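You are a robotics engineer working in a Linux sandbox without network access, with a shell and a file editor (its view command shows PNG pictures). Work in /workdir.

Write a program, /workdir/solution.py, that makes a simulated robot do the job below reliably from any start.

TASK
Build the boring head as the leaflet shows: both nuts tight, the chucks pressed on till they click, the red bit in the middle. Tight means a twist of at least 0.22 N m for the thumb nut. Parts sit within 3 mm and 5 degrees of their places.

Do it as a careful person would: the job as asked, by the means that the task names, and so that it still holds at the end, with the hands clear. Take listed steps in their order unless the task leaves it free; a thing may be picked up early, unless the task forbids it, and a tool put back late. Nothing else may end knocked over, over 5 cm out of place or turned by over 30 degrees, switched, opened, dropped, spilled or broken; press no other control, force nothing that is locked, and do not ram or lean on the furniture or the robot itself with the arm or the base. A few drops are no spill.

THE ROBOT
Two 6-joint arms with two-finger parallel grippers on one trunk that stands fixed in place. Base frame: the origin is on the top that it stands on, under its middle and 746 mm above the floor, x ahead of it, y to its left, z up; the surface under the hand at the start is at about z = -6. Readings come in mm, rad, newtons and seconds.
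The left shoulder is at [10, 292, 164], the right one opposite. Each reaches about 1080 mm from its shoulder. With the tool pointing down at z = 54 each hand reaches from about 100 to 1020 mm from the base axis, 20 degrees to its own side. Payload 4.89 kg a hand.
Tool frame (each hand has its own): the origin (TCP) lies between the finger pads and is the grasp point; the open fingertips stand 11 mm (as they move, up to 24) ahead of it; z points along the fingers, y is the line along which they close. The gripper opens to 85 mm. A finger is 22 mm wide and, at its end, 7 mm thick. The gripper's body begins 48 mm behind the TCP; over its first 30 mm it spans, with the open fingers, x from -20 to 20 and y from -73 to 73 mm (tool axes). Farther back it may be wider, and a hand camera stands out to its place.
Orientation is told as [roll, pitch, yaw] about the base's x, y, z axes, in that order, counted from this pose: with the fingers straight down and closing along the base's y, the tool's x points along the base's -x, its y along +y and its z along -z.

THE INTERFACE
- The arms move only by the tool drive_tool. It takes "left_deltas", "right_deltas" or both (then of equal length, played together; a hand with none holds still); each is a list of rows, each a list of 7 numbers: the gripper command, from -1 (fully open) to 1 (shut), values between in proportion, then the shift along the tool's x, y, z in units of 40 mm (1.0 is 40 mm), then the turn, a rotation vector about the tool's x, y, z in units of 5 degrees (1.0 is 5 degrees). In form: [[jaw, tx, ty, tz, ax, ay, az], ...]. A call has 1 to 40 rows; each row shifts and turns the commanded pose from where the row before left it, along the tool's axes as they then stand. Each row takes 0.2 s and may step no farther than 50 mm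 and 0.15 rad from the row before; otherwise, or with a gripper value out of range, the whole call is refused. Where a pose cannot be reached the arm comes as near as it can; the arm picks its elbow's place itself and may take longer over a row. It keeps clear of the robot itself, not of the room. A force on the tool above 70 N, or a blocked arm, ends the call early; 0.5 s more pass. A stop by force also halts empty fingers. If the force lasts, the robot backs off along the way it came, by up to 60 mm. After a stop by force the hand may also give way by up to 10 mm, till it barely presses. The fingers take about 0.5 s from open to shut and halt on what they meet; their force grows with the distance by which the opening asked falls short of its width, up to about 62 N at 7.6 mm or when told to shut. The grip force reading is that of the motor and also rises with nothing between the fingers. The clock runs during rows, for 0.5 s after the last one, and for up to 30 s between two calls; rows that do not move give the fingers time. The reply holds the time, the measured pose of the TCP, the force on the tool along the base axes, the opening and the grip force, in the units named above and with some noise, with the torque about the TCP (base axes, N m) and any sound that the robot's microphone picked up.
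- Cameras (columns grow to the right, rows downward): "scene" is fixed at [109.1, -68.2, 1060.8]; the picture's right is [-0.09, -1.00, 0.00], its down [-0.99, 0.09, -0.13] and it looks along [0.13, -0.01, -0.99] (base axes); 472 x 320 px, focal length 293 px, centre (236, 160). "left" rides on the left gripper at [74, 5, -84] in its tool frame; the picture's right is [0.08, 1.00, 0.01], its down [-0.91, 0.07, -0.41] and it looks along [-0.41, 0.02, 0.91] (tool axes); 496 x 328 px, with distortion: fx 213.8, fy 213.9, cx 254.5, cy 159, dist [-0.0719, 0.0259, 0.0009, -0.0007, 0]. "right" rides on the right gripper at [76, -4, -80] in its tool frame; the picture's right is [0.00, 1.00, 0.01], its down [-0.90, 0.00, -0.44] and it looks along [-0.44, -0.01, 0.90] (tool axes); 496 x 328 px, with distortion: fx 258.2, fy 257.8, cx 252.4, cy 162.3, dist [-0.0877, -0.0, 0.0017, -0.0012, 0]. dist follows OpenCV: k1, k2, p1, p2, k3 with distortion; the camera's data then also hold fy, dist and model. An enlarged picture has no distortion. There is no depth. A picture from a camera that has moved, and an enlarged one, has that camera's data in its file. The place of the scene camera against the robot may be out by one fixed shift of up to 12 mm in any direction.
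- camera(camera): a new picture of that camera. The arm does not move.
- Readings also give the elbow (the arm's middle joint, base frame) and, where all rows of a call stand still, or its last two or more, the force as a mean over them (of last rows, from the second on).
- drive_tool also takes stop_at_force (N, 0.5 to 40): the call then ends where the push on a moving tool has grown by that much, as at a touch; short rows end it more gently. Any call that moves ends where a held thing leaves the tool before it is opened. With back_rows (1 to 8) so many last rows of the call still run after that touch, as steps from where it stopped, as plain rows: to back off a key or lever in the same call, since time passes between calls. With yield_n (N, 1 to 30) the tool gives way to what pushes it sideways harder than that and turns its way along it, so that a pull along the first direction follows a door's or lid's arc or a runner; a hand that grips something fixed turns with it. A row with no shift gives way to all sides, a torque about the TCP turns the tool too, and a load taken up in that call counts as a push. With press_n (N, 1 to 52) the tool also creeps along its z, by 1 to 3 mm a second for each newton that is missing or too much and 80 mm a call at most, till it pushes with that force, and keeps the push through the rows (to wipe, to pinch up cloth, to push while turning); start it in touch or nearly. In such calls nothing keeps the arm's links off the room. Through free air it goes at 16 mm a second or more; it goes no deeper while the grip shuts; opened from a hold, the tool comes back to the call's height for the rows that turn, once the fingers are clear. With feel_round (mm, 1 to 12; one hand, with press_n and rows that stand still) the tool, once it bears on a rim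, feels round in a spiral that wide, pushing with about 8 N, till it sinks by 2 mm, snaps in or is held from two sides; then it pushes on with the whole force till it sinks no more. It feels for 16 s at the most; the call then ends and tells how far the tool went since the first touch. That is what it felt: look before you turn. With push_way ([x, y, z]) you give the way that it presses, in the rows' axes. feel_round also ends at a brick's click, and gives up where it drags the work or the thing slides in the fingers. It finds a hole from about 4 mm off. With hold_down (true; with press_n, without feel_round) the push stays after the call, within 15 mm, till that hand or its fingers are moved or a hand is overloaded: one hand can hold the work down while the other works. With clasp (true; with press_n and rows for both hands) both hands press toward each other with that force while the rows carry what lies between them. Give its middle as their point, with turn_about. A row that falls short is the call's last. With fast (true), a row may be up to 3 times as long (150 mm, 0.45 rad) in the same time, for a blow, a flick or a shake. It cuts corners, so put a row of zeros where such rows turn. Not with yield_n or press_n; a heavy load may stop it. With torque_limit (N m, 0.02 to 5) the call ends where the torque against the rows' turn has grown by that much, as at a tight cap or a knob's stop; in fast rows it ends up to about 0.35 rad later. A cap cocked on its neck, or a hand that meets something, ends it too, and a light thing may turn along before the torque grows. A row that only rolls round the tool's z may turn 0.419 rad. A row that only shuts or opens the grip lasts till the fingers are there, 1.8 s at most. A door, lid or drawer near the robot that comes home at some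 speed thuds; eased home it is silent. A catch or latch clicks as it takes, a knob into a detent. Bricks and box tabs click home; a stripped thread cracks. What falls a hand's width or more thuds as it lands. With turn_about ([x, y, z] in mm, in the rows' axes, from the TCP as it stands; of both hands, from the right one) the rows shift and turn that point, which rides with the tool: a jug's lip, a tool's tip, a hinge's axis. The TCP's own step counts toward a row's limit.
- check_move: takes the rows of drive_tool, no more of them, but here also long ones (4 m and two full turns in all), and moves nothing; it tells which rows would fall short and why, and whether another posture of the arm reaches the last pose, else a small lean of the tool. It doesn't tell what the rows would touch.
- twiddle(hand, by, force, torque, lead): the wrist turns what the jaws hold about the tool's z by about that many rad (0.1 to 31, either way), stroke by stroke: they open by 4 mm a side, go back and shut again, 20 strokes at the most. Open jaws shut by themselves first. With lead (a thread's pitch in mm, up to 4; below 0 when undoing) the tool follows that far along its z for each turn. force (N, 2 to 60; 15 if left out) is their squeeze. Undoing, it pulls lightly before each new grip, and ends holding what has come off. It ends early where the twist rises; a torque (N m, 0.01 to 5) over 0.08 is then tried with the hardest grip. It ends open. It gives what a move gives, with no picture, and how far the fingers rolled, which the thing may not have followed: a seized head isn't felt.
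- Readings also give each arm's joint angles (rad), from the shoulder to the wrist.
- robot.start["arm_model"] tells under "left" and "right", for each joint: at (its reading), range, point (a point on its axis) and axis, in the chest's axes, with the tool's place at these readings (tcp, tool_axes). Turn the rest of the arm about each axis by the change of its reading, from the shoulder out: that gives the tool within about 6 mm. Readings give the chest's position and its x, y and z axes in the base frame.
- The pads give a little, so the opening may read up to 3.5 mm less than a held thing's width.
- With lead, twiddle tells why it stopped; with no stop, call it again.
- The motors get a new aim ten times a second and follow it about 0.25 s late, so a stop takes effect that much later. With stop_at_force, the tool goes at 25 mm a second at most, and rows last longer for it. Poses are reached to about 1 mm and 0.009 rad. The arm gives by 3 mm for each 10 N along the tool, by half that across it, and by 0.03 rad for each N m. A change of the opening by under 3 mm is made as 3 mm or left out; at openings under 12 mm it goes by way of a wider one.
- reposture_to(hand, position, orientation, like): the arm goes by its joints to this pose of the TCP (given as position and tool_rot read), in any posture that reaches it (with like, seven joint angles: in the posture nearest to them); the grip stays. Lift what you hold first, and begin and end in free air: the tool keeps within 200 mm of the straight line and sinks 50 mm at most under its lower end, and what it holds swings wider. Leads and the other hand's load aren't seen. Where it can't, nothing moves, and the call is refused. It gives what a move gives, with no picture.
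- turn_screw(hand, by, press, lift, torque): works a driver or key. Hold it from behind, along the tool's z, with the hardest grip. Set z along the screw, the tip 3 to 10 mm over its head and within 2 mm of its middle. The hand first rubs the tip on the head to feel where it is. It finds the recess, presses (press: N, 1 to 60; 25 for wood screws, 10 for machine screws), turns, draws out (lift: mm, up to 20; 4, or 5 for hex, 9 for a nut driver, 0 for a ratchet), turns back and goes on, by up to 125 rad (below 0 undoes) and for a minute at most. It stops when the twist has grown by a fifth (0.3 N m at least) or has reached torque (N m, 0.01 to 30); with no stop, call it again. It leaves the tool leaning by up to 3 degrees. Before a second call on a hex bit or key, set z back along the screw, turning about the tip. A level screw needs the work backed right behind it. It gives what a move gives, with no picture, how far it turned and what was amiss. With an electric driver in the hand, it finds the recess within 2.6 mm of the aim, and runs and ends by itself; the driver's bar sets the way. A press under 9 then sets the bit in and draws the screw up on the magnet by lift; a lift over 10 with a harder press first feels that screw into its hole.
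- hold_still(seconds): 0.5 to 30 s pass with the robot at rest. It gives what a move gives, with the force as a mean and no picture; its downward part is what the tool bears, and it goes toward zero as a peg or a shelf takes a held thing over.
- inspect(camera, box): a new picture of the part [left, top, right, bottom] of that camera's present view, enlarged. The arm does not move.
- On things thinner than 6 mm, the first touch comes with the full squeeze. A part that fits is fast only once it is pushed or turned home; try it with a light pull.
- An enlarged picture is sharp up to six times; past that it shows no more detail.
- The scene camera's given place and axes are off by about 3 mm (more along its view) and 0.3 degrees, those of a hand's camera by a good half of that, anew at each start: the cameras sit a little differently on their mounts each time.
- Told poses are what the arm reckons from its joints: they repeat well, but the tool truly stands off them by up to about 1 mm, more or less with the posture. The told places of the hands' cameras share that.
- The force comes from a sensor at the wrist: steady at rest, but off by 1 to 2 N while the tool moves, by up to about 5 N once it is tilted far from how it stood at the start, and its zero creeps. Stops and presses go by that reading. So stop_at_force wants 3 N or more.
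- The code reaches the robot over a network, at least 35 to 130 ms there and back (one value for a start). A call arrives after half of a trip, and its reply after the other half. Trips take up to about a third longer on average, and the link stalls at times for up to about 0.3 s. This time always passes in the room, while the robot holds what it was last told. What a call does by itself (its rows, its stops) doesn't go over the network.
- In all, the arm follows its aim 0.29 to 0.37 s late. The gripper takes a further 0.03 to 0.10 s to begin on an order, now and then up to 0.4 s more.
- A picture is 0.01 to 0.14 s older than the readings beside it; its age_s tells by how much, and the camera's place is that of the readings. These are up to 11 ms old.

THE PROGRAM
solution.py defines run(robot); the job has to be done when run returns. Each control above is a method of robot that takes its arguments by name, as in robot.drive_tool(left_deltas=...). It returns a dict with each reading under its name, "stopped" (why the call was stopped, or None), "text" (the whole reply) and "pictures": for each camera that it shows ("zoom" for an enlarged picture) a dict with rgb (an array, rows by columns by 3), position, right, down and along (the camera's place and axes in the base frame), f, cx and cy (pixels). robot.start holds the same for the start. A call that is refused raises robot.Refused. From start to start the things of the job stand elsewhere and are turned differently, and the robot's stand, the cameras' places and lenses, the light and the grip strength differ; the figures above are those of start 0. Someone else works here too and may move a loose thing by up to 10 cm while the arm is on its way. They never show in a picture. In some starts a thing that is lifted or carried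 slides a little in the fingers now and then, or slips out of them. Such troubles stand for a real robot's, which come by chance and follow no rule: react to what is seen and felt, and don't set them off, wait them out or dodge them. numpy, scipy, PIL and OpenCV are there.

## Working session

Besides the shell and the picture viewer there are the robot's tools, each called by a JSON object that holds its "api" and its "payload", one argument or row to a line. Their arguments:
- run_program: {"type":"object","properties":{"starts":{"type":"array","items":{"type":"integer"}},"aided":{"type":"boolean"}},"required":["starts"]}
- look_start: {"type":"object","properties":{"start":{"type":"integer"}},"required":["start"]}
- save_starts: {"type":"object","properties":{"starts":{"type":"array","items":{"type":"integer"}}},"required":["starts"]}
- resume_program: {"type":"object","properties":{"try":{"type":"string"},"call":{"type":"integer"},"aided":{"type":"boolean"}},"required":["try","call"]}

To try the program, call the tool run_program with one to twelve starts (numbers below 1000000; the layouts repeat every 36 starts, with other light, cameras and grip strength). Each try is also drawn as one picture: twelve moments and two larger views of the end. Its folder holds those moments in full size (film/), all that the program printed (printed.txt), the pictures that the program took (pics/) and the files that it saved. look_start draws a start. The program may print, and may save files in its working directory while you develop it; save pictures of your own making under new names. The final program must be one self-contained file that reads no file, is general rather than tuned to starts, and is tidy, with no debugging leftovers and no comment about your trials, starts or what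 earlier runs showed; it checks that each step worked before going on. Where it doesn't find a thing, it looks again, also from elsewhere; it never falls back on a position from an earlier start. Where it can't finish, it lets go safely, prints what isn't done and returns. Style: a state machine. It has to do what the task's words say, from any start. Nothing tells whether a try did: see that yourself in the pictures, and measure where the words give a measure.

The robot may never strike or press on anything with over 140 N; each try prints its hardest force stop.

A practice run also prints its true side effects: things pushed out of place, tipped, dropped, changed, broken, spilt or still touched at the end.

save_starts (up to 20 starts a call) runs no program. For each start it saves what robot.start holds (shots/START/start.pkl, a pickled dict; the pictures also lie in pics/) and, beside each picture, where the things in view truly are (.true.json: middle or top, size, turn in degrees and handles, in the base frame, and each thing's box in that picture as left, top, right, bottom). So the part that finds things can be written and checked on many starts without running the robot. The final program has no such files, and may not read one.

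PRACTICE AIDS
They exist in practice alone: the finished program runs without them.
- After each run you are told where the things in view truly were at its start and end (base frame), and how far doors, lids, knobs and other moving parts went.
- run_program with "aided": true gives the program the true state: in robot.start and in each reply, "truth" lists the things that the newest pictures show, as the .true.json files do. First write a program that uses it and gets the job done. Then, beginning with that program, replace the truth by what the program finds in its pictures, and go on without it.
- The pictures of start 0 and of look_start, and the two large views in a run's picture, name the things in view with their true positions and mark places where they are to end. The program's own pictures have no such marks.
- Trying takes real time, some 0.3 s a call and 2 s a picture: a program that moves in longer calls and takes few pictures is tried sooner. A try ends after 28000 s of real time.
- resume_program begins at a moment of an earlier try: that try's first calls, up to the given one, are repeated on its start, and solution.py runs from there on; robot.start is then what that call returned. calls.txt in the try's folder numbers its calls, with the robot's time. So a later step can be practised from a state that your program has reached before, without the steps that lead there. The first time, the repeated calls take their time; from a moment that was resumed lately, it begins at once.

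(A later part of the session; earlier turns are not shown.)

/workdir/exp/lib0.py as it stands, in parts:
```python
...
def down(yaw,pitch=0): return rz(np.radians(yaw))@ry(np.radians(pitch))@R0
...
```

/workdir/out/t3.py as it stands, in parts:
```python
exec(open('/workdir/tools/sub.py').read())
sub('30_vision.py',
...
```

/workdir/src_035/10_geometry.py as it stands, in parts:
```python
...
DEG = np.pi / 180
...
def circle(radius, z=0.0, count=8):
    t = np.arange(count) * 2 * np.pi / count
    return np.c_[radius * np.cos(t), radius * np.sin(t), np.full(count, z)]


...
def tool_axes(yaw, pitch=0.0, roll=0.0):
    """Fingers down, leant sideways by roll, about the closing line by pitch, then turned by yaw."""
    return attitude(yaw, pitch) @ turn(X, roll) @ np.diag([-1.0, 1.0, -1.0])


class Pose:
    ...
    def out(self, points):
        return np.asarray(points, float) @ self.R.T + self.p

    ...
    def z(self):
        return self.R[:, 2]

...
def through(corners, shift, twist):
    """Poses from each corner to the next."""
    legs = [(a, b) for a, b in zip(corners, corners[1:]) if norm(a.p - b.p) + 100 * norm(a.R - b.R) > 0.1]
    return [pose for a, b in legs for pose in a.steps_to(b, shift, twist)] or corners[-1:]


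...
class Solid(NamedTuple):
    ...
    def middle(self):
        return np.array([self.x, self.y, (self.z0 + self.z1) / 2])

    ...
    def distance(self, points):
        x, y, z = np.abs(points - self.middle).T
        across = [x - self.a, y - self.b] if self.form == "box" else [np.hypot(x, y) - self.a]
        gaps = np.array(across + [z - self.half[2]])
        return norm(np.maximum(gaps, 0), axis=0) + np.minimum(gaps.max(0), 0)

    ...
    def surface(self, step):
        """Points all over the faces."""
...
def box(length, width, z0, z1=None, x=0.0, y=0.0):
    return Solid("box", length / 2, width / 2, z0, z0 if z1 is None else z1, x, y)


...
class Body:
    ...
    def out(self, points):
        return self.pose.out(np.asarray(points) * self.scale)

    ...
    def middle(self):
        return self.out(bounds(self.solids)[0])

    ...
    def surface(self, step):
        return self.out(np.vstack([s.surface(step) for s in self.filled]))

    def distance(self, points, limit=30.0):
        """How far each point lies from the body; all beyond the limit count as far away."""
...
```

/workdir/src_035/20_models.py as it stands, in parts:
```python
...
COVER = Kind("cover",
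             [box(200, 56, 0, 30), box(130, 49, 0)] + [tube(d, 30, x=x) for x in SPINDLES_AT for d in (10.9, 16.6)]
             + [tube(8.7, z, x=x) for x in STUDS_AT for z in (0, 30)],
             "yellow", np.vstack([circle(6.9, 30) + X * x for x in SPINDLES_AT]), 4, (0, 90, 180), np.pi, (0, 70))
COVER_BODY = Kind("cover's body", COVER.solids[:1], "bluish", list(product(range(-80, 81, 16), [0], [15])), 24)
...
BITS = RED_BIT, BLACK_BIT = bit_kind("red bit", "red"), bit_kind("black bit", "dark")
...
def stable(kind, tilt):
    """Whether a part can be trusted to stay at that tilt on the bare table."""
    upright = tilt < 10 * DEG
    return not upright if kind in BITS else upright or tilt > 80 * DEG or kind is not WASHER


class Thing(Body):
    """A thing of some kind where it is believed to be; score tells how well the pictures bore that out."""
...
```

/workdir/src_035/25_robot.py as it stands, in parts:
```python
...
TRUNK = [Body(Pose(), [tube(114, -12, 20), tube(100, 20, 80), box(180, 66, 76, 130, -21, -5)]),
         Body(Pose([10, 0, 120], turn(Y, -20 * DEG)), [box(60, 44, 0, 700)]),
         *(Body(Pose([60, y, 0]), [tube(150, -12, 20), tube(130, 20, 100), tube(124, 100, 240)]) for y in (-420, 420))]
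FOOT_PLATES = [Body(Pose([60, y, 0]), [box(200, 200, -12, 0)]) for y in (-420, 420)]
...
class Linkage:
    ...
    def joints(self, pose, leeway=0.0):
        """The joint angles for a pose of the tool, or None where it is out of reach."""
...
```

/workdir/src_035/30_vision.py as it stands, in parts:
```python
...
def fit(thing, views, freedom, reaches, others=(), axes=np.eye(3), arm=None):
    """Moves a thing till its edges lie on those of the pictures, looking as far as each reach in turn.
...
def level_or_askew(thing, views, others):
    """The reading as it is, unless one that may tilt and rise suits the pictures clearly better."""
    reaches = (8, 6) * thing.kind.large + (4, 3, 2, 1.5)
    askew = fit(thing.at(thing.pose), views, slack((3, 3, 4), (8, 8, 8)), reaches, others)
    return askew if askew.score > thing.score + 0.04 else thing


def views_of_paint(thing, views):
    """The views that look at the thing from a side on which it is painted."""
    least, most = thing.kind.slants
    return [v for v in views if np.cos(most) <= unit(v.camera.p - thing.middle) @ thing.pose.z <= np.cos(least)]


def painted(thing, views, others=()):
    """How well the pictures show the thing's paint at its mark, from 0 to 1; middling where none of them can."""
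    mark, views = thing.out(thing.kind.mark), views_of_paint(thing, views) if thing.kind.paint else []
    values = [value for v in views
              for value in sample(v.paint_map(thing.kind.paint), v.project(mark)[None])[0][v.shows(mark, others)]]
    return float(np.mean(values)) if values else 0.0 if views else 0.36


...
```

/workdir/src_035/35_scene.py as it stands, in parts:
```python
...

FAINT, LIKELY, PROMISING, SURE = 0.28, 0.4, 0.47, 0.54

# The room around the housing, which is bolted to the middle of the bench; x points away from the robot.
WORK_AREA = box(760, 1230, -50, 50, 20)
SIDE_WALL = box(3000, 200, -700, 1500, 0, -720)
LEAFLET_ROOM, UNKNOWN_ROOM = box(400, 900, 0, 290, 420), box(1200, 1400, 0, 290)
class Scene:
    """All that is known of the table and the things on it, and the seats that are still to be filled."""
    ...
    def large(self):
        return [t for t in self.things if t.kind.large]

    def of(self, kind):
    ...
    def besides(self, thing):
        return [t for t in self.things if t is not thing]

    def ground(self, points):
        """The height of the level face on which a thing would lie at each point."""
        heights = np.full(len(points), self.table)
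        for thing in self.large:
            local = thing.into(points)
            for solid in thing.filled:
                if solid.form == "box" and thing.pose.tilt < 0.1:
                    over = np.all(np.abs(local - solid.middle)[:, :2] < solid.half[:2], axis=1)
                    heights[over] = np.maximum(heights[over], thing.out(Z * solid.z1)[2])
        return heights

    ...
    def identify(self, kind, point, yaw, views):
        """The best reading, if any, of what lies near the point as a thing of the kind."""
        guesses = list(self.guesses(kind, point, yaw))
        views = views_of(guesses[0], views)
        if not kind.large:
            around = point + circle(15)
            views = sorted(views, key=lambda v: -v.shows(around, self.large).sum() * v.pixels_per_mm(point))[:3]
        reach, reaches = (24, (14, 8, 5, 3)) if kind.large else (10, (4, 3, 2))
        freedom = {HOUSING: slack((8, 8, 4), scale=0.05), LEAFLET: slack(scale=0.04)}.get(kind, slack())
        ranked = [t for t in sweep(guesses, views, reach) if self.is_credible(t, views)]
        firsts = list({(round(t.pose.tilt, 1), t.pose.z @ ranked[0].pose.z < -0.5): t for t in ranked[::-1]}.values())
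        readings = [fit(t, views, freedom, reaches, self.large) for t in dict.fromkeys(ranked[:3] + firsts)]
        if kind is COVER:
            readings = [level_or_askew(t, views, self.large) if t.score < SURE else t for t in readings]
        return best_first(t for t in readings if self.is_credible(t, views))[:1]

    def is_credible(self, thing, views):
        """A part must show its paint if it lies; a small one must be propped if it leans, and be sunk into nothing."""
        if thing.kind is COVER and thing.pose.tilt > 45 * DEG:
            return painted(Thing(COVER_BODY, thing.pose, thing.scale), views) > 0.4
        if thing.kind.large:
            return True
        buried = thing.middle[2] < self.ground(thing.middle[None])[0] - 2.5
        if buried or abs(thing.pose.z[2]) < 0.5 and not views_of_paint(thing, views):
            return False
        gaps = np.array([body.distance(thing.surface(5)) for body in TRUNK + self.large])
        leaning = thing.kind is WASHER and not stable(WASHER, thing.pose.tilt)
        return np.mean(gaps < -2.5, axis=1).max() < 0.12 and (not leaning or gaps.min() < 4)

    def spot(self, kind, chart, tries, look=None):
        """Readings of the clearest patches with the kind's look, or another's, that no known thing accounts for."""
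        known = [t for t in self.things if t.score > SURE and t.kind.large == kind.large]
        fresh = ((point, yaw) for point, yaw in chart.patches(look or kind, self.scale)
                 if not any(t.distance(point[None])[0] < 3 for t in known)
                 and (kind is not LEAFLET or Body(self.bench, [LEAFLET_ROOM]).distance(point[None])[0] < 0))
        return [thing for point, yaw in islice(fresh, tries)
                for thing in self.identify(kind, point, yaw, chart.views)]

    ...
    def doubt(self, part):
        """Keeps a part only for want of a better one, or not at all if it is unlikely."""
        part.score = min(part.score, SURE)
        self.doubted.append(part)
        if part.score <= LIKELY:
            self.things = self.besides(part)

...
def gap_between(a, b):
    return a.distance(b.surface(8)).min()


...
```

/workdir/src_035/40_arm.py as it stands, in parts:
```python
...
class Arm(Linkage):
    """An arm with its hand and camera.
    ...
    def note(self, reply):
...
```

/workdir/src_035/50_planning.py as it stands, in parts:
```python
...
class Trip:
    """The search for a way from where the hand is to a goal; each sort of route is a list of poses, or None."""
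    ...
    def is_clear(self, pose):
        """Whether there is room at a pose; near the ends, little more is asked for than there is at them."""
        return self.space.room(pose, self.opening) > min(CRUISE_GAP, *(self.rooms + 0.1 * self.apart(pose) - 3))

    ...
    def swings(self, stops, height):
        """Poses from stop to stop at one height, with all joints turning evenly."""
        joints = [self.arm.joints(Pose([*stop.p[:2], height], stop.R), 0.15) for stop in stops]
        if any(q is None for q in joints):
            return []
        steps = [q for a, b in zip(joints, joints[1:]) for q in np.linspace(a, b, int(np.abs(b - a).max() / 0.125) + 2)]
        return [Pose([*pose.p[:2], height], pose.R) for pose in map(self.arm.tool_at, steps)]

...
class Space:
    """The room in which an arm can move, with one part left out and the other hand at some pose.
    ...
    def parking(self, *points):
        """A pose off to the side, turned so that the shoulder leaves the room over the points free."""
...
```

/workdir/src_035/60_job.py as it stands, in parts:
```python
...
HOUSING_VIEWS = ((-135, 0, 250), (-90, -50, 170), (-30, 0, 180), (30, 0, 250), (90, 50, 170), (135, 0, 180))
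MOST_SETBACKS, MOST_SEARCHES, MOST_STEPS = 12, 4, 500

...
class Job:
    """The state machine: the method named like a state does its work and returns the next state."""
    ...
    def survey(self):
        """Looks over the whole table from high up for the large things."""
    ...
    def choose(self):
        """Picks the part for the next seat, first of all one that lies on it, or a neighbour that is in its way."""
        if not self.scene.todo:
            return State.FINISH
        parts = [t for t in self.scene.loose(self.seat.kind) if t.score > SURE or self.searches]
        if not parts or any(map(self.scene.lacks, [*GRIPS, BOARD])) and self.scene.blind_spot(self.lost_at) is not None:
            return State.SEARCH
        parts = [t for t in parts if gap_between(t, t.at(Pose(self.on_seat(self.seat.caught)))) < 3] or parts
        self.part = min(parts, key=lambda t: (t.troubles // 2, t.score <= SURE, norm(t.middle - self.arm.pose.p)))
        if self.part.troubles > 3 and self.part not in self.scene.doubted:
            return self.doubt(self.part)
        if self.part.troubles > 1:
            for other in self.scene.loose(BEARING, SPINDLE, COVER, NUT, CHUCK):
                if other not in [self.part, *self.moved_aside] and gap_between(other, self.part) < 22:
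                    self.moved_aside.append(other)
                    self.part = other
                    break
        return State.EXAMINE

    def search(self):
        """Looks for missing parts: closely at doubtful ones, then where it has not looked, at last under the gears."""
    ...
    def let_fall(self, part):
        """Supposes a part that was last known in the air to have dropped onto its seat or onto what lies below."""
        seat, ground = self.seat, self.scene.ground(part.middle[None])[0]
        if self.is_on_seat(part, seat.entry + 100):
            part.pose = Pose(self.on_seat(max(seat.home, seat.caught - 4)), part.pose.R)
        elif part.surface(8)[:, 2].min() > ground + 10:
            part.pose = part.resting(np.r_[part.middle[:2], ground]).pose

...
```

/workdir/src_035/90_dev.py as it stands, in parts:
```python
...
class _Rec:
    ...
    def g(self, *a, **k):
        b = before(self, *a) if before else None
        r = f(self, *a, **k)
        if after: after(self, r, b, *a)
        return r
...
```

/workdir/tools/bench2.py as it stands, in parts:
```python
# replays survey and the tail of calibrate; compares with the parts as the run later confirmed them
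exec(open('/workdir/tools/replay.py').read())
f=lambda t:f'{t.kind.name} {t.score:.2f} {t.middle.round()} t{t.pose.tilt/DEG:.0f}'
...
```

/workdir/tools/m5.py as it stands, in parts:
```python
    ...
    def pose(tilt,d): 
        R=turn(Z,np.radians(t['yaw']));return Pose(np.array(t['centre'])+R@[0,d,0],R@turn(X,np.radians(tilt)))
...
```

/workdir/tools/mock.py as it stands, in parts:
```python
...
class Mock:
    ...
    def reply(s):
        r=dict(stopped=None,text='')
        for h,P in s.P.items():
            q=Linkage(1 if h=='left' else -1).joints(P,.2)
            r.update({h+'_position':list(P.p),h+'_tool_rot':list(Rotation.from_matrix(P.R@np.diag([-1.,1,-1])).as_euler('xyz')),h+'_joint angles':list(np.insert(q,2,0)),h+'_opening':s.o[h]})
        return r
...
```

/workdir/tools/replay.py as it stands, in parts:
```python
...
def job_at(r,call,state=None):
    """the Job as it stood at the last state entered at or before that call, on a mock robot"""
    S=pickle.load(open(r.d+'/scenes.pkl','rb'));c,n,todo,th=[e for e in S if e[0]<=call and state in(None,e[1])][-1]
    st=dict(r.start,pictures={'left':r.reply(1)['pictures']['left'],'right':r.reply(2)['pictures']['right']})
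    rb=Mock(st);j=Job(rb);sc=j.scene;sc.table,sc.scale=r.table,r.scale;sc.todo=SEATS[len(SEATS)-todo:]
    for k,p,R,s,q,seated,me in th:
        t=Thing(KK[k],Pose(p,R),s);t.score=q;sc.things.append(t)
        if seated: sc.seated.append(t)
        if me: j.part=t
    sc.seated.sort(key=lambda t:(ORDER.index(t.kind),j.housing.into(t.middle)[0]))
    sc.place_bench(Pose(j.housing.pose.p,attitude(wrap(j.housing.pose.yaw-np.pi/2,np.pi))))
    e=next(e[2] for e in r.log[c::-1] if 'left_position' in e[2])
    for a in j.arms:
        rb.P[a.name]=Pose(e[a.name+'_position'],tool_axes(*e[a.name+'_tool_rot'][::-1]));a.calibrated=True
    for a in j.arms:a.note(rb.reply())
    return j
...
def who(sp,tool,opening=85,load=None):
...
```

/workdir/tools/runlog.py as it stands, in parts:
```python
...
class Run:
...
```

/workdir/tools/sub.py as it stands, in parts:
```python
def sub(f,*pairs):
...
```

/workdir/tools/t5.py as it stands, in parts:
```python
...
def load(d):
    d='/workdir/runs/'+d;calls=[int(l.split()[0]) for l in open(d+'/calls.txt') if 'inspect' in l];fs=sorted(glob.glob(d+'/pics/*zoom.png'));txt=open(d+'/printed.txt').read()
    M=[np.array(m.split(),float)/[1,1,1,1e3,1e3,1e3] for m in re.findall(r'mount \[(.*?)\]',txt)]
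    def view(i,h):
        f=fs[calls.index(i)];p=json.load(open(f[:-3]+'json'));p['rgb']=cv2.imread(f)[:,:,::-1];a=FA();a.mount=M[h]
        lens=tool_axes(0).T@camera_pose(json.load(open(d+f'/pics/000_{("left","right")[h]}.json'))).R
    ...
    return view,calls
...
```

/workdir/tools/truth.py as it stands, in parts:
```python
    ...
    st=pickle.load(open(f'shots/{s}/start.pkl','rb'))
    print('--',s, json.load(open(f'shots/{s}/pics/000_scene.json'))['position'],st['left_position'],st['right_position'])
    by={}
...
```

```bash
cd /workdir; grep -v "^$" runs/035_start132/printed.txt | cut -c1-200 | head -20; cat runs/035_start132/calls.txt | cut -c1-110 | head -36; n=$(grep -n "is seated" runs/035_start140/printed.txt | tail -1 | cut -d: -f1); tail -n +$n runs/035_start140/printed.txt | cut -c1-170 | grep -v "found  LACKS\|>SEARCH\|^$" | head -30; wc -l out/bench2.txt
```

```text
0s #2 >SURVEY l 
SURVEY: there is no way to park the right arm
9s #6 >RECOVER l 
40s #7 >SURVEY l 
SURVEY: there is no way to park the right arm
43s #9 >RECOVER l 
74s #10 >SURVEY l 
SURVEY: there is no way to park the right arm
76s #12 >RECOVER l 
108s #13 >SURVEY l 
SURVEY: there is no way to park the right arm
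110s #15 >RECOVER l 
141s #16 >SURVEY l 
SURVEY: there is no way to park the right arm
143s #18 >RECOVER l 
174s #19 >SURVEY l 
SURVEY: there is no way to park the right arm
177s #21 >RECOVER l 
208s #22 >SURVEY l 
SURVEY: there is no way to park the right arm
1 0.1 s camera
2 0.3 s camera
3 2.3 s drive_tool
4 4.4 s drive_tool
5 4.6 s check_move
6 9.4 s drive_tool
7 40.5 s drive_tool
8 41.7 s drive_tool
9 42.9 s drive_tool
10 74.0 s drive_tool
11 75.2 s drive_tool
12 76.4 s drive_tool
13 107.5 s drive_tool
14 108.7 s drive_tool
15 109.9 s drive_tool
16 141.0 s drive_tool
17 142.2 s drive_tool
18 143.4 s drive_tool
19 174.5 s drive_tool
20 175.8 s drive_tool
21 177.0 s drive_tool
22 208.0 s drive_tool
23 209.2 s drive_tool
24 210.5 s drive_tool
25 241.5 s drive_tool
26 242.8 s drive_tool
27 244.0 s drive_tool
28 275.0 s drive_tool
29 276.2 s drive_tool
30 277.5 s drive_tool
31 308.5 s drive_tool
32 309.7 s drive_tool
33 311.0 s drive_tool
The spindle at -43 mm is seated.
   checked TRUE[ 0.7 -0.1 -0. ] t0
530s #337 >EXAMINE l cover
   plans 6 0.1s 1.2 (56, 8, 0, 0) o74 True
   plans 6 0.1s 1.5 (56, 8, 0, 0) o74 True
   confirm cover 0.85 [ 459.9 -108.3    7.1] t0 y79 moved [ 0.3  0.2 -0.4] TRUE[ 0.1  0.3 -0.1] t0
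535s #343 >APPROACH l cover
   plans 6 0.1s 1.1 (56, 8, 0, 0) o74 True
   confirm cover 0.00 [ 459.9 -108.3    7.1] t0 y79 moved [0. 0. 0.] TRUE[ 16.1 -53.7  -0.1] t0
DOUBT:  cover 0.00 [ 459.9 -108.3    7.1] t0 y79
544s #352 >EXAMINE l cover
   plans 6 0.1s 1.9 (56, 8, 0, 0) o74 True
   plans 6 0.1s 2.1 (56, 8, 0, 0) o74 True
   confirm cover 0.83 [ 488.  -202.5    7.1] t0 y82 moved [-0.2  0.3  0.1] TRUE[-0.  -0.5 -0.1] t0
564s #360 >APPROACH r cover
   plans 6 0.1s 2.2 (56, 8, 0, 0) o74 True
   confirm cover 0.83 [ 488.1 -202.4    7.1] t0 y82 moved [0.1 0.1 0. ] TRUE[-0.1 -0.6 -0.1] t0
   plans 6 0.1s 1.7 (56, 8, 0, 0) o74 True
   PLAN 2 (56, 8, 0, 0) o74 lean0 skew0
573s #365 >PICK r cover
  #366 dr stop_5 p[ 488.5 -203.1   18.5] F[0 0 1] o74.3  
  #368 dr  p[ 487.8 -204.    73.5] F[ 0  0 -1] o0.0 the held thing left the tool 
PICK: the cover has slipped from the fingers
579s #368 >RECOVER r cover
582s #371 >EXAMINE r cover
   plans 6 0.1s 1.6 (56, 8, 0, 0) o74 True
   plans 6 0.1s 1.1 (56, 8, 0, 0) o74 True
   confirm cover 0.49 [ 491.3 -202.9    7.6] t180 y84 moved [  3.4   0.4 -54.6] TRUE[-0.3 -0.1 -0.6] t0
DOUBT:  cover 0.49 [ 491.3 -202.9    7.6] t180 y84
   found black bit 0.64 [ 278.  -381.3   33.2] t0 y0; black bit 0.63 [ 285.5 -339.    33.2] t0 y-0 LACKS ['cover']
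36 out/bench2.txt
```

```bash
cd /workdir; cat tools/sum.sh; sh tools/sum.sh 035 | cut -c1-150 | head -60
```

```text
cd /workdir; n=${1:-$(ls runs | tail -1 | cut -d_ -f1)}; date; for d in runs/${n}_*; do echo "== $d seated $(grep -c 'is seated' $d/printed.txt) doubts $(grep -c '^DOUBT' $d/printed.txt) searches $(grep -c '>SEARCH' $d/printed.txt) $(grep END $d/printed.txt)"; grep -E "^[A-Z_]+: |^[A-Za-z]*Error|passed its limit|crack|leant" $d/printed.txt | grep -vE "^DOUBT: .* 0\.[0-4]. \[" | cut -c1-150 | uniq -c | sed 's/^ *//'; done
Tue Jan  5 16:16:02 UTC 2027
== runs/035_start132 seated 0 doubts 0 searches 0 END sim 311s real 1433s cpu 440s
10 SURVEY: there is no way to park the right arm
1 SystemError: dev limit
== runs/035_start133 seated 17 doubts 4 searches 4 END sim 2014s real 3298s cpu 537s
1 PICK: the spindle has slipped from the fingers
1 PICK: the chuck has slipped from the fingers
2 LAY_DOWN: the chuck has slipped from the fingers
1 PICK: the fingers shut to 0.0 mm, which is not the chuck's width
== runs/035_start134 seated 17 doubts 2 searches 6 END sim 1853s real 2891s cpu 371s
1 PICK: the bearing has slipped from the fingers
1 PICK: the fingers shut to 0.0 mm, which is not the bearing's width
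1 LAY_DOWN: the chuck has slipped from the fingers
1 PICK: the chuck has slipped from the fingers
== runs/035_start135 seated 17 doubts 0 searches 2 END sim 1561s real 2594s cpu 296s
== runs/035_start136 seated 17 doubts 1 searches 7 END sim 1811s real 2971s cpu 425s
1 APPROACH: the left hand has no way to take the bearing
1 APPROACH: the right hand has no way to take the bearing
== runs/035_start137 seated 17 doubts 0 searches 2 END sim 1600s real 2665s cpu 304s
== runs/035_start138 seated 17 doubts 0 searches 1 END sim 1949s real 2984s cpu 382s
== runs/035_start139 seated 17 doubts 0 searches 0 END sim 1493s real 2229s cpu 218s
== runs/035_start140 seated 6 doubts 6 searches 71 END sim 1354s real 2525s cpu 434s
1 PICK: the cover has slipped from the fingers
4 EXAMINE: there is no place from which to see the cover
1 DOUBT:  cover 0.82 [ 52.3 499.9  21. ] t90 y-0
5 EXAMINE: there is no place from which to see the cover
1 SystemError: dev limit
== runs/035_start141 seated 17 doubts 0 searches 0 END sim 1642s real 2460s cpu 289s
== runs/035_start142 seated 17 doubts 0 searches 1 END sim 1655s real 2647s cpu 305s
== runs/035_start342 seated 16 doubts 1 searches 20 END sim 1764s real 2770s cpu 321s
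1 LAY_DOWN: the chuck has slipped from the fingers
```

```bash
cd /workdir; export OMP_NUM_THREADS=1 OPENBLAS_NUM_THREADS=1; sed -n '/^class Mock/,/^if __name__/p' tools/mock.py | cut -c1-220 | head -40; cat > /tmp/a.py <<'EOF'
exec(open('/workdir/tools/replay.py').read())
r=Run('035_start132')
for i in (0,4,6,9,33):
    e=r.log[i][2];print(i,[(e[a+'_position'],np.round(e[a+'_tool_rot'],2),np.delete(e[a+'_joint angles'],2)) for a in('left','right')])
st=dict(r.start,pictures={'left':r.reply(1)['pictures']['left'],'right':r.reply(2)['pictures']['right']})
for i in (4,6):
    rb=Mock(st);j=Job(rb);e=r.log[i][2]
    for a in j.arms: rb.P[a.name]=Pose(e[a.name+'_position'],tool_axes(*e[a.name+'_tool_rot'][::-1]))
    for a in j.arms:a.note(rb.reply())
    a=j.arms[1];sp=Space(a,j.scene);g=sp.parking();print('start',who(sp,a.pose),'goal',g.p,who(sp,g),a.joints(g))
    t=Trip(sp,g,85)
    for h in (404,440,520):
        ac=t.swings([t.start,t.goal],h);P=through([t.start,*ac,t.goal],40,.14);print(h,len(ac),[(p.p.round(),who(sp,p)) for p in P if not t.is_clear(p)][:4])
EOF
python3 /tmp/a.py; cut -c1-200 out/bench2.txt | grep -v "LACKS \[\] FALSE? \[\]"
```

```text
class Mock:
    class Refused(Exception): pass
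    def __init__(s,st):
        s.st=st;s.P={h:Pose(st[h+'_position'],tool_axes(0)) for h in('left','right')};s.o={'left':85,'right':85};s.start=s.reply();s.n=0
    def reply(s):
        r=dict(stopped=None,text='')
        for h,P in s.P.items():
            q=Linkage(1 if h=='left' else -1).joints(P,.2)
            r.update({h+'_position':list(P.p),h+'_tool_rot':list(Rotation.from_matrix(P.R@np.diag([-1.,1,-1])).as_euler('xyz')),h+'_joint angles':list(np.insert(q,2,0)),h+'_opening':s.o[h]})
        return r
    def camera(s,camera): return s.st
    def check_move(s,**k): return dict(text='every row is in reach')
    def drive_tool(s,**k):
        h='left' if 'left_deltas' in k else 'right'
        for r in k[h+'_deltas']:
            r=np.array(r);assert norm(r[1:4])*40<50 and norm(r[4:])*5*DEG<.15;s.P[h]=s.P[h]*Pose(r[1:4]*40,turn(r[4:],5*DEG));s.o[h]=(1-r[0])*42.5;s.n+=1
        return s.reply()
if __name__=='__main__':
0 [([637.3, 86.7, 285.3], array([0., 0., 0.]), array([0.32, 0.39, 1.25, 1.65, 1.57, 0.32])), ([357.6, -736.6, 297.5], array([0., 0., 0.]), array([-1.13, -0.18,  1.86,  1.68,  1.57, -1.13]))]
4 [([637.2, 86.3, 400.3], array([0., 0., 0.]), array([0.32, 0.41, 0.93, 1.34, 1.57, 0.32])), ([357.7, -736.5, 399.5], array([0., 0., 0.]), array([-1.13, -0.17,  1.59,  1.42,  1.57, -1.13]))]
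6 [([380.4, 518.1, 403.5], array([0. , 0. , 0.3]), array([-0.71, -0.42,  1.75,  1.33,  1.57, -0.41])), ([357.6, -736.8, 400.0], array([0., 0., 0.]), array([-1.13, -0.17,  1.59,  1.42,  1.57, -1.13]))]
9 [([380.4, 518.1, 403.5], array([0. , 0. , 0.3]), array([-0.71, -0.42,  1.75,  1.33,  1.57, -0.41])), ([357.6, -736.8, 400.0], array([0., 0., 0.]), array([-1.13, -0.17,  1.59,  1.42,  1.57, -1.13]))]
33 [([380.4, 518.1, 403.5], array([0. , 0. , 0.3]), array([-0.71, -0.42,  1.75,  1.33,  1.57, -0.41])), ([357.6, -736.8, 400.0], array([0., 0., 0.]), array([-1.13, -0.17,  1.59,  1.42,  1.57, -1.13]))]
start (-139, 'body-13', 'link5') goal [ 378.6  -316.48  404.  ] (13, 'body-13', 'link4') [-0.1  -0.42  1.75  1.33  1.57 -0.41]
404 10 [(array([ 372., -713.,  404.]), (-147, 'body-13', 'link3')), (array([ 386., -690.,  404.]), (-140, 'body-13', 'link4')), (array([ 396., -666.,  404.]), (-142, 'body-13', 'link4')), (array([ 407., -642.,  404.]), (-143, 'body-13', 'link3'))]
440 10 [(array([ 372., -713.,  440.]), (-148, 'body-13', 'link3')), (array([ 386., -690.,  440.]), (-140, 'body-13', 'link4')), (array([ 396., -666.,  440.]), (-142, 'body-13', 'link4')), (array([ 407., -642.,  440.]), (-143, 'body-13', 'link3'))]
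520 10 [(array([ 372., -713.,  520.]), (-144, 'body-13', 'link3')), (array([ 386., -690.,  520.]), (-141, 'body-13', 'link3')), (array([ 396., -666.,  520.]), (-142, 'body-13', 'link4')), (array([ 407., -642.,  520.]), (-145, 'body-13', 'link3'))]
start (-140, 'body-13', 'link5') goal [ 378.6  -316.48  404.  ] (13, 'body-13', 'link4') [-0.1  -0.42  1.75  1.33  1.57 -0.41]
404 10 [(array([ 372., -714.,  404.]), (-147, 'body-13', 'link3')), (array([ 386., -690.,  404.]), (-141, 'body-13', 'link4')), (array([ 396., -666.,  404.]), (-142, 'body-13', 'link4')), (array([ 407., -642.,  404.]), (-143, 'body-13', 'link3'))]
440 10 [(array([ 372., -714.,  440.]), (-148, 'body-13', 'link3')), (array([ 386., -690.,  440.]), (-141, 'body-13', 'link4')), (array([ 396., -666.,  440.]), (-142, 'body-13', 'link4')), (array([ 407., -642.,  440.]), (-143, 'body-13', 'link3'))]
520 10 [(array([ 372., -714.,  520.]), (-144, 'body-13', 'link3')), (array([ 386., -690.,  520.]), (-141, 'body-13', 'link3')), (array([ 396., -666.,  520.]), (-142, 'body-13', 'link4')), (array([ 407., -642.,  520.]), (-145, 'body-13', 'link3'))]
027_start32 73s h4 n5 ['cover 0.57 [ 460. -111.    5.] t0'] LACKS [] FALSE? ['chuck 0.64 [ 371. -286.    2.] t93']
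027_start33 58s h1 n5 ['cover 0.75 [469. 114.  11.] t0'] LACKS ['spindle'] FALSE? ['spindle 0.51 [155. 244.  27.] t0']
027_start35 226s h7 n5 ['cover 0.52 [ 395. -138.    1.] t0'] LACKS ['spindle'] FALSE? []
027_start57 492s h5 n5 ['cover 0.57 [395. 100.   2.] t0'] LACKS ['spindle', 'chuck', 'black bit'] FALSE? ['red bit 0.59 [ 326. -237.   44.] t0']
027_start60 181s h1 n5 ['cover 0.75 [ 399. -177.   10.] t0'] LACKS ['chuck'] FALSE? []
027_start64 160s h5 n5 ['cover 0.56 [398. -25.   9.] t0'] LACKS ['spindle'] FALSE? []
027_start65 132s h1 n5 ['cover 0.63 [381.  65.  15.] t0'] LACKS [] FALSE? ['nut 0.76 [246. 373.   8.] t0']
027_start66 97s h2 n5 ['cover 0.69 [402. -54.  15.] t0'] LACKS ['spindle'] FALSE? []
027_start79 83s h4 n5 ['cover 0.61 [ 418. -111.   10.] t0'] LACKS ['chuck', 'red bit', 'black bit'] FALSE? []
027_start90 81s h4 n5 ['cover 0.56 [367. -54.  11.] t0'] LACKS ['bearing'] FALSE? []
028_start72 92s h5 n5 ['cover 0.53 [489.  -8.   8.] t0'] LACKS ['spindle'] FALSE? []
028_start75 277s h1 n5 ['cover 0.79 [ 442. -168.   10.] t0'] LACKS ['spindle'] FALSE? []
028_start76 262s h4 n5 ['cover 0.48 [380. -24.   5.] t5'] LACKS ['chuck'] FALSE? []
028_start80 106s h3 n5 ['cover 0.68 [450. 178.   5.] t0'] LACKS [] FALSE? ['nut 0.69 [192. 375.  -0.] t0', 'red bit 0.57 [ 325. -297.   49.] t0']
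028_start81 79s h4 n5 ['cover 0.67 [395. 255.  11.] t0'] LACKS ['spindle', 'chuck', 'black bit'] FALSE? ['red bit 0.56 [ 395. -303.   46.] t0']
028_start82 69s h3 n5 ['cover 0.66 [378.  -6.   7.] t0'] LACKS ['spindle'] FALSE? ['nut 0.78 [282. 375.   4.] t0']
028_start84 64s h3 n5 ['cover 0.60 [ 402. -266.    8.] t0'] LACKS ['spindle'] FALSE? []
Traceback (most recent call last):
  File "/workdir/tools/bench2.py", line 5, in <module>
    r=Run(name);c=re.search(r'#(\d+) >CALIBRATE',r.txt)
  File "<string>", line 6, in __init__
FileNotFoundError: [Errno 2] No such file or directory: '/workdir/runs/029_start100/log.pkl'
Traceback (most recent call last):
  File "/workdir/tools/bench2.py", line 5, in <module>
    r=Run(name);c=re.search(r'#(\d+) >CALIBRATE',r.txt)
  File "<string>", line 6, in __init__
FileNotFoundError: [Errno 2] No such file or directory: '/workdir/runs/029_start106/log.pkl'
033_start125 79s h3 n5 ['cover 0.52 [ 383. -112.    7.] t2'] LACKS ['black bit'] FALSE? []
033_start126 66s h3 n5 ['cover 0.64 [369. -51.  11.] t0'] LACKS ['bearing'] FALSE? []
```

View /workdir/runs/035_start132/film.png

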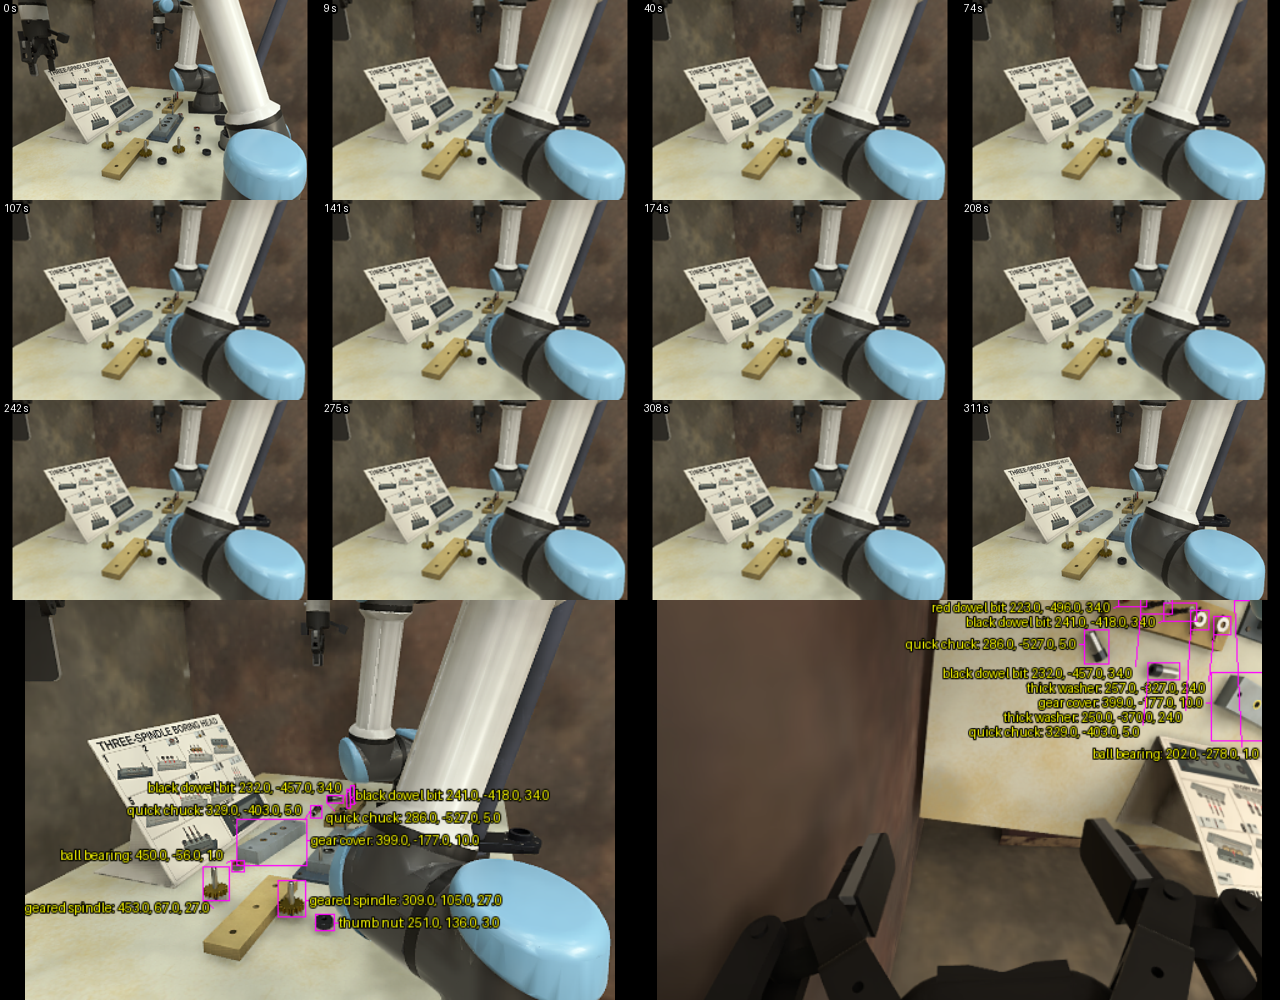

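```bash
cd /workdir; export OMP_NUM_THREADS=1 OPENBLAS_NUM_THREADS=1; pkill -f xargs; pkill -f bench2.py; cat > /tmp/e.py <<'EOF'
exec(open('/workdir/tools/sub.py').read())
sub('35_scene.py','''SIDE_WALL = box(3000, 200, -700, 1500, 0, -720)''','''SIDE_WALL = box(3000, 2000, -700, 1500, 0, -1620)''',
'''        return [t for t in self.things if t.kind.large]
''','''        """The large things, on which others may lie and which may hide them; a doubtful cover is left out."""
        return [t for t in self.things if t.kind.large and (t.kind is not COVER or t.score > SURE)]
''',
'''    def ground(self, points):''','''    def ground(self, points, without=None):''',
'''                if solid.form == "box" and thing.pose.tilt < 0.1:''','''                if solid.form == "box" and thing.pose.tilt < 0.1 and thing is not without:''',
'''        readings = [fit(t, views, freedom, reaches, self.large) for t in dict.fromkeys(ranked[:3] + firsts)]''',
'''        others = [t for t in self.large if t.kind is not kind]
        readings = [fit(t, views, freedom, reaches, others) for t in dict.fromkeys(ranked[:3] + firsts)]''',
'''level_or_askew(t, views, self.large)''','''level_or_askew(t, views, others)''',
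('    def is_credible','    def spot'),'''    def is_credible(self, thing, views):
        """A part must show its paint if it lies, be sunk into nothing, and be propped if it leans.

        A toppled cover cannot be told from the robot's foot plates, and a bit stands only low down.
        """
        kind, tilt = thing.kind, thing.pose.tilt
        if kind is COVER and tilt > 45 * DEG:
            apart = all(gap_between(plate, thing) > 15 for plate in FOOT_PLATES)
            return apart and painted(Thing(COVER_BODY, thing.pose, thing.scale), views) > 0.4
        if kind.large:
            return True
        buried = thing.middle[2] < self.ground(thing.middle[None])[0] - 2.5
        if buried or abs(thing.pose.z[2]) < 0.5 and not views_of_paint(thing, views):
            return False
        gaps = np.array([body.distance(thing.surface(5)) for body in TRUNK + self.large])
        steady = stable(kind, tilt) or (thing.pose.p[2] < self.table + 10 if kind in BITS else gaps.min() < 4)
        return steady and np.mean(gaps < -2.5, axis=1).max() < 0.12

''')
sub('60_job.py','''self.scene.ground(part.middle[None])[0]''','''self.scene.ground(part.middle[None], part)[0]''',
'''        if self.part.troubles > 3 and self.part not in self.scene.doubted:
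''','''        if self.part.troubles > (MOST_TROUBLES if self.part in self.scene.doubted else 3):
''','''MOST_SETBACKS, MOST_SEARCHES, MOST_STEPS = 12, 4, 500''','''MOST_SETBACKS, MOST_SEARCHES, MOST_STEPS = 20, 4, 600''')
sub('35_scene.py','''or not at all if it is unlikely."""''','''or not at all if it is unlikely or only gives trouble."""''',
'''        if part.score <= LIKELY:
            self.things = self.besides(part)''','''        if part.score <= LIKELY or part.troubles > MOST_TROUBLES:
            self.things = self.besides(part)''','''0.28, 0.4, 0.47, 0.54
''','''0.28, 0.4, 0.47, 0.54
MOST_TROUBLES = 7
''')
EOF
python3 /tmp/e.py; sh tools/build.sh; ls shots | wc -l; grep -B7 -A3 "LAY_DOWN: the chuck has slipped\|shut to 0.0" runs/035_start13[34]/printed.txt runs/035_start342/printed.txt -h | grep -v "plans" | cut -c1-140
```

```text
2012 solution.py
29
   confirm chuck 0.75 [116.5 -55.5   8. ] t93 y-11 moved [-0.1  0.1  0. ] TRUE[ 0.5  0.5 -1. ] t92
   PLAN 36 (21, 4, 90, 7) o34 lean3 skew0
1230s #550 >PICK l chuck
  #551 dr stop_5 p[133.6 -58.8  27.2] F[ 1  0 -1] o33.9  
1238s #555 >LAY_DOWN l chuck
  #557 dr  p[244.2 -67.8 134.8] F[ 1  0 -1] o0.0 the held thing left the tool 
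LAY_DOWN: the chuck has slipped from the fingers
1242s #557 >RECOVER l chuck
1245s #560 >EXAMINE l chuck
--
   confirm chuck 0.74 [392.  -10.7   8. ] t93 y-113 moved [0.1 0.  0. ] TRUE[ 1.   0.7 -1. ] t92
   PLAN 16 (18, 24, 46, -0.5) o31 lean47 skew0
1367s #607 >PICK r chuck
  #608 dr stop_5 p[402.    6.7  23.7] F[-1  0  2] o31.6  
1374s #612 >LAY_DOWN r chuck
  #614 dr  p[392.5 -29.   95.2] F[ 0 -1  2] o0.0 the held thing left the tool 
LAY_DOWN: the chuck has slipped from the fingers
1377s #614 >RECOVER r chuck
1380s #617 >EXAMINE r chuck
--
1682s #778 >APPROACH r chuck
   confirm chuck 0.72 [ 105.6 -265.5    8. ] t93 y-27 moved [-0.1  0.2  0. ] TRUE[0.4 0.5 0. ] t93
   PLAN 19 (18, 36, 46, -0.5) o31 lean47 skew0
1703s #784 >PICK r chuck
  #785 dr stop_5 p[  79.6 -251.1   23.5] F[-2  1 -1] o31.6  
PICK: the fingers shut to 0.0 mm, which is not the chuck's width
1708s #786 >RECOVER r chuck
1711s #789 >EXAMINE r chuck
--
384s #230 >APPROACH r bearing
   confirm bearing 0.79 [ 34.7 -69.2   3.6] t0 y0 moved [ 0.  -0.1  0. ] TRUE[-0.7  0.2 -0.6] t180
   PLAN 25 (26, 13.4, 45, 5.7) o29 lean45 skew0
398s #235 >PICK r bearing
  #236 dr stop_5 p[ 46.4 -75.8  23.2] F[0 2 2] o29.6  
PICK: the fingers shut to 0.0 mm, which is not the bearing's width
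403s #237 >RECOVER r bearing
406s #240 >EXAMINE r bearing
--
   confirm chuck 0.69 [354.1 -97.6   7.6] t93 y119 moved [ 0.1 -0.1  0. ] TRUE[-0.1 -0.4 -0.6] t92
   PLAN 16 (18, 24, 46, -0.5) o31 lean47 skew0
1352s #627 >PICK r chuck
  #628 dr stop_5 p[ 361.9 -113.6   24.2] F[0 0 4] o31.6  
1359s #632 >LAY_DOWN r chuck
  #634 dr  p[ 341.5 -112.5   95.2] F[0 1 3] o0.0 the held thing left the tool 
LAY_DOWN: the chuck has slipped from the fingers
1360s #634 >RECOVER r chuck
1363s #637 >EXAMINE r chuck
--
   confirm chuck 0.75 [ 443.8 -131.1    4. ] t93 y4 moved [0.2 0.  0. ] TRUE[0.2 0.1 0. ] t93
   PLAN 36 (18, 30, 90, 7) o32 lean3 skew0
1278s #569 >PICK r chuck
  #570 dr stop_5 p[ 435.9 -131.5   19.2] F[-1  1  0] o32.3  
1285s #574 >LAY_DOWN r chuck
  #576 dr  p[ 382.5 -110.1   91.1] F[-1  1  0] o0.0 the held thing left the tool 
LAY_DOWN: the chuck has slipped from the fingers
1289s #576 >RECOVER r chuck
1292s #579 >EXAMINE r chuck
```

{"api": "save_starts", "payload": {
  "starts": [1000,1001,1002,1003,1004,1005,1006,1007,1008,1009,1010,1011,1012,1013,1014,1015,1016,1017,1018,1019]
}}

```text
shots/1000: start.pkl, pics/000_scene.true.json, pics/000_right.true.json, pics/000_left.true.json
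shots/1001: start.pkl, pics/000_scene.true.json, pics/000_right.true.json, pics/000_left.true.json
shots/1002: start.pkl, pics/000_scene.true.json, pics/000_right.true.json, pics/000_left.true.json
shots/1003: start.pkl, pics/000_scene.true.json, pics/000_right.true.json, pics/000_left.true.json
shots/1004: start.pkl, pics/000_scene.true.json, pics/000_right.true.json, pics/000_left.true.json
shots/1005: start.pkl, pics/000_scene.true.json, pics/000_right.true.json, pics/000_left.true.json
shots/1006: start.pkl, pics/000_scene.true.json, pics/000_right.true.json, pics/000_left.true.json
shots/1007: start.pkl, pics/000_scene.true.json, pics/000_right.true.json, pics/000_left.true.json
shots/1008: start.pkl, pics/000_scene.true.json, pics/000_right.true.json, pics/000_left.true.json
shots/1009: start.pkl, pics/000_scene.true.json, pics/000_right.true.json, pics/000_left.true.json
shots/1010: start.pkl, pics/000_scene.true.json, pics/000_right.true.json, pics/000_left.true.json
shots/1011: start.pkl, pics/000_scene.true.json, pics/000_right.true.json, pics/000_left.true.json
shots/1012: start.pkl, pics/000_scene.true.json, pics/000_right.true.json, pics/000_left.true.json
shots/1013: start.pkl, pics/000_scene.true.json, pics/000_right.true.json, pics/000_left.true.json
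shots/1014: start.pkl, pics/000_scene.true.json, pics/000_right.true.json, pics/000_left.true.json
shots/1015: start.pkl, pics/000_scene.true.json, pics/000_right.true.json, pics/000_left.true.json
shots/1016: start.pkl, pics/000_scene.true.json, pics/000_right.true.json, pics/000_left.true.json
shots/1017: start.pkl, pics/000_scene.true.json, pics/000_right.true.json, pics/000_left.true.json
shots/1018: start.pkl, pics/000_scene.true.json, pics/000_right.true.json, pics/000_left.true.json
shots/1019: start.pkl, pics/000_scene.true.json, pics/000_right.true.json, pics/000_left.true.json
```

```bash
cd /workdir; export OMP_NUM_THREADS=1 OPENBLAS_NUM_THREADS=1; cat > tools/startposes.py <<'EOF'
exec(open('/workdir/tools/replay.py').read())
P={}
for f in glob.glob('/workdir/shots/*/start.pkl'):
    s=pickle.load(open(f,'rb'));P[int(f.split('/')[-2])]={k:v for k,v in s.items() if k!='pictures'}
for d in sorted(glob.glob('/workdir/runs/0[23]*/log.pkl')):
    n=int(re.search(r'start(\d+)',d)[1])
    if n in P: continue
    try:
        L=pickle.load(open(d,'rb'));s=L[0][2]
        if s['time_s']==0: P[n]={k:v for k,v in s.items() if k!='pictures'}
    except Exception as e: pass
pickle.dump(P,open('/workdir/out/startposes.pkl','wb'))
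A=np.array([[*s['left_position'],*s['right_position'],*s['left_tool_rot'],*s['right_tool_rot']] for s in P.values()]);print(len(A));print(np.percentile(A,[0,5,25,50,75,95,100],axis=0))
im=np.full((700,1300,3),255,np.uint8)
for n,s in P.items():
    a,b=[(int(650-s[h+'_position'][1]*.75),int(690-s[h+'_position'][0]*.75)) for h in('left','right')]
    cv2.line(im,a,b,(220,220,220),1);cv2.circle(im,a,4,(255,0,0),-1);cv2.circle(im,b,4,(0,0,255),-1)
cv2.imwrite('/workdir/out/a.png',im)
print(sorted((round(norm(np.subtract(s['left_position'],s['right_position']))),n) for n,s in P.items())[:6])
print([(n,P[n]['left_position'],P[n]['right_position']) for n in P if n%36==24])
EOF
python3 tools/startposes.py
```

```text
124
[[ 384.4   -62.7   261.5   146.6  -736.6   263.6    -0.     -0.     -0.     -0.     -0.     -0.01]
 [ 436.81  -30.14  274.43  328.45 -637.88  268.27   -0.     -0.     -0.     -0.     -0.     -0.  ]
 [ 506.25   89.45  298.55  495.2  -414.45  290.55    0.      0.      0.      0.      0.      0.  ]
 [ 542.75  194.85  322.    542.8  -285.05  312.55    0.      0.      0.      0.      0.      0.  ]
 [ 560.95  285.12  346.5   572.08 -179.7   342.65    0.      0.      0.      0.      0.      0.  ]
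 [ 641.36  421.37  366.65  638.15  -64.26  365.95    0.      0.      0.      0.      0.      0.  ]
 [ 663.    474.6   374.3   666.4   -13.5   372.9     0.      0.      0.01    0.01    0.      0.  ]]
[(379, 342), (386, 74), (387, 42), (394, 83), (399, 234), (401, 48)]
[(24, [628.9, 81.8, 291.4], [172.9, -644.7, 266.0]), (60, [559.9, 33.2, 346.0], [530.5, -411.4, 339.3]), (132, [637.3, 86.7, 285.3], [357.6, -736.6, 297.5])]
```

```bash
cd /workdir; export OMP_NUM_THREADS=1 OPENBLAS_NUM_THREADS=1; cat > tools/surveymock.py <<'EOF'
exec(open('/workdir/tools/replay.py').read())
P=pickle.load(open('/workdir/out/startposes.pkl','rb'));pics=pickle.load(open('/workdir/shots/1000/start.pkl','rb'))['pictures']
rng=np.random.default_rng(1);L=[s['left_position'] for s in P.values()]
for k in range(40):
    a=rng.uniform(-85,-45)*DEG;d=rng.uniform(620,860);P[-k-1]=dict(left_position=L[k],right_position=[d*np.cos(a),d*np.sin(a),rng.uniform(260,375)])
N=[0]
def la(a): N[0]+=1;return []
Arm.look_around=la;Scene.find_housing=lambda s,v:0
for n in sorted(P)[int(sys.argv[1])::2]:
    N[0]=0;t0=time.time()
    try: j=Job(Mock(dict(P[n],pictures=pics)))
    except Exception as e: print(n,'no ik',np.round(P[n]['right_position']));continue
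    try: j.survey()
    except Setback as e: m=str(e)
    if N[0]!=6 or 'housing' not in m or time.time()-t0>8: print(n,N[0],m,np.round(P[n]['left_position']),np.round(P[n]['right_position']),round(time.time()-t0),flush=True)
EOF
timeout 560 python3 tools/surveymock.py 0 > out/s0.txt 2>&1 & timeout 560 python3 tools/surveymock.py 1 > out/s1.txt 2>&1; wait; cat out/s0.txt out/s1.txt | head -40
```

```text
Traceback (most recent call last):
  File "/workdir/tools/surveymock.py", line 13, in <module>
    try: j.survey()
         ~~~~~~~~^^
  File "/workdir/src/60_job.py", line 167, in survey
    if self.space().face(np.array([x + 40 * self.setbacks, y * arm.side, 0]), 450):
       ~~~~~~~~~~~~~~~~~^^^^^^^^^^^^^^^^^^^^^^^^^^^^^^^^^^^^^^^^^^^^^^^^^^^^^^^^^^
  File "/workdir/src/50_planning.py", line 230, in face
    return self.reach(Aim(tool, tool) for tool in islice(tools, 20))
           ~~~~~~~~~~^^^^^^^^^^^^^^^^^^^^^^^^^^^^^^^^^^^^^^^^^^^^^^^
  File "/workdir/src/50_planning.py", line 184, in reach
    for aim in choice:
               ^^^^^^
  File "/workdir/src/50_planning.py", line 230, in <genexpr>
    return self.reach(Aim(tool, tool) for tool in islice(tools, 20))
                                                  ~~~~~~^^^^^^^^^^^
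  File "/workdir/src/50_planning.py", line 229, in <genexpr>
    if self.gaps(tool, WIDE_OPEN).min() > CRUISE_GAP and self.in_sight(point, tool))
       ~~~~~~~~~^^^^^^^^^^^^^^^^^
  File "/workdir/src/50_planning.py", line 141, in gaps
    points, bulky = self.arm.hand_points(round(opening))
                    ~~~~~~~~~~~~~~~~~~~~^^^^^^^^^^^^^^^^
  File "/workdir/src/40_arm.py", line 106, in hand_points
    rest = np.vstack([s.surface(11) for s in self.hand(opening)[4:]])
                      ~~~~~~~~~^^^^
  File "/workdir/src/10_geometry.py", line 186, in surface
    ticks = [np.linspace(-1, 1, int(2 * h / step) + 2) for h in self.half]
             ~~~~~~~~~~~^^^^^^^^^^^^^^^^^^^^^^^^^^^^^^
ValueError: Number of samples, -12, must be non-negative.
Traceback (most recent call last):
  File "/workdir/tools/surveymock.py", line 13, in <module>
    try: j.survey()
         ~~~~~~~~^^
  File "/workdir/src/60_job.py", line 167, in survey
    if self.space().face(np.array([x + 40 * self.setbacks, y * arm.side, 0]), 450):
       ~~~~~~~~~~~~~~~~~^^^^^^^^^^^^^^^^^^^^^^^^^^^^^^^^^^^^^^^^^^^^^^^^^^^^^^^^^^
```

```bash
cd /workdir; export OMP_NUM_THREADS=1 OPENBLAS_NUM_THREADS=1; sed -i "s/pictures=pics)))/pictures={h:dict(pics[h],position=np.add(pics[h]['position'],P[n][h+'_position'])-P[1000][h+'_position']) for h in('left','right')})))/" tools/surveymock.py; timeout 560 python3 tools/surveymock.py 0 > out/s0.txt 2>&1 & timeout 560 python3 tools/surveymock.py 1 > out/s1.txt 2>&1; wait; cat out/s0.txt out/s1.txt | head -40 | cut -c1-150
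```

```text
(no output)
```

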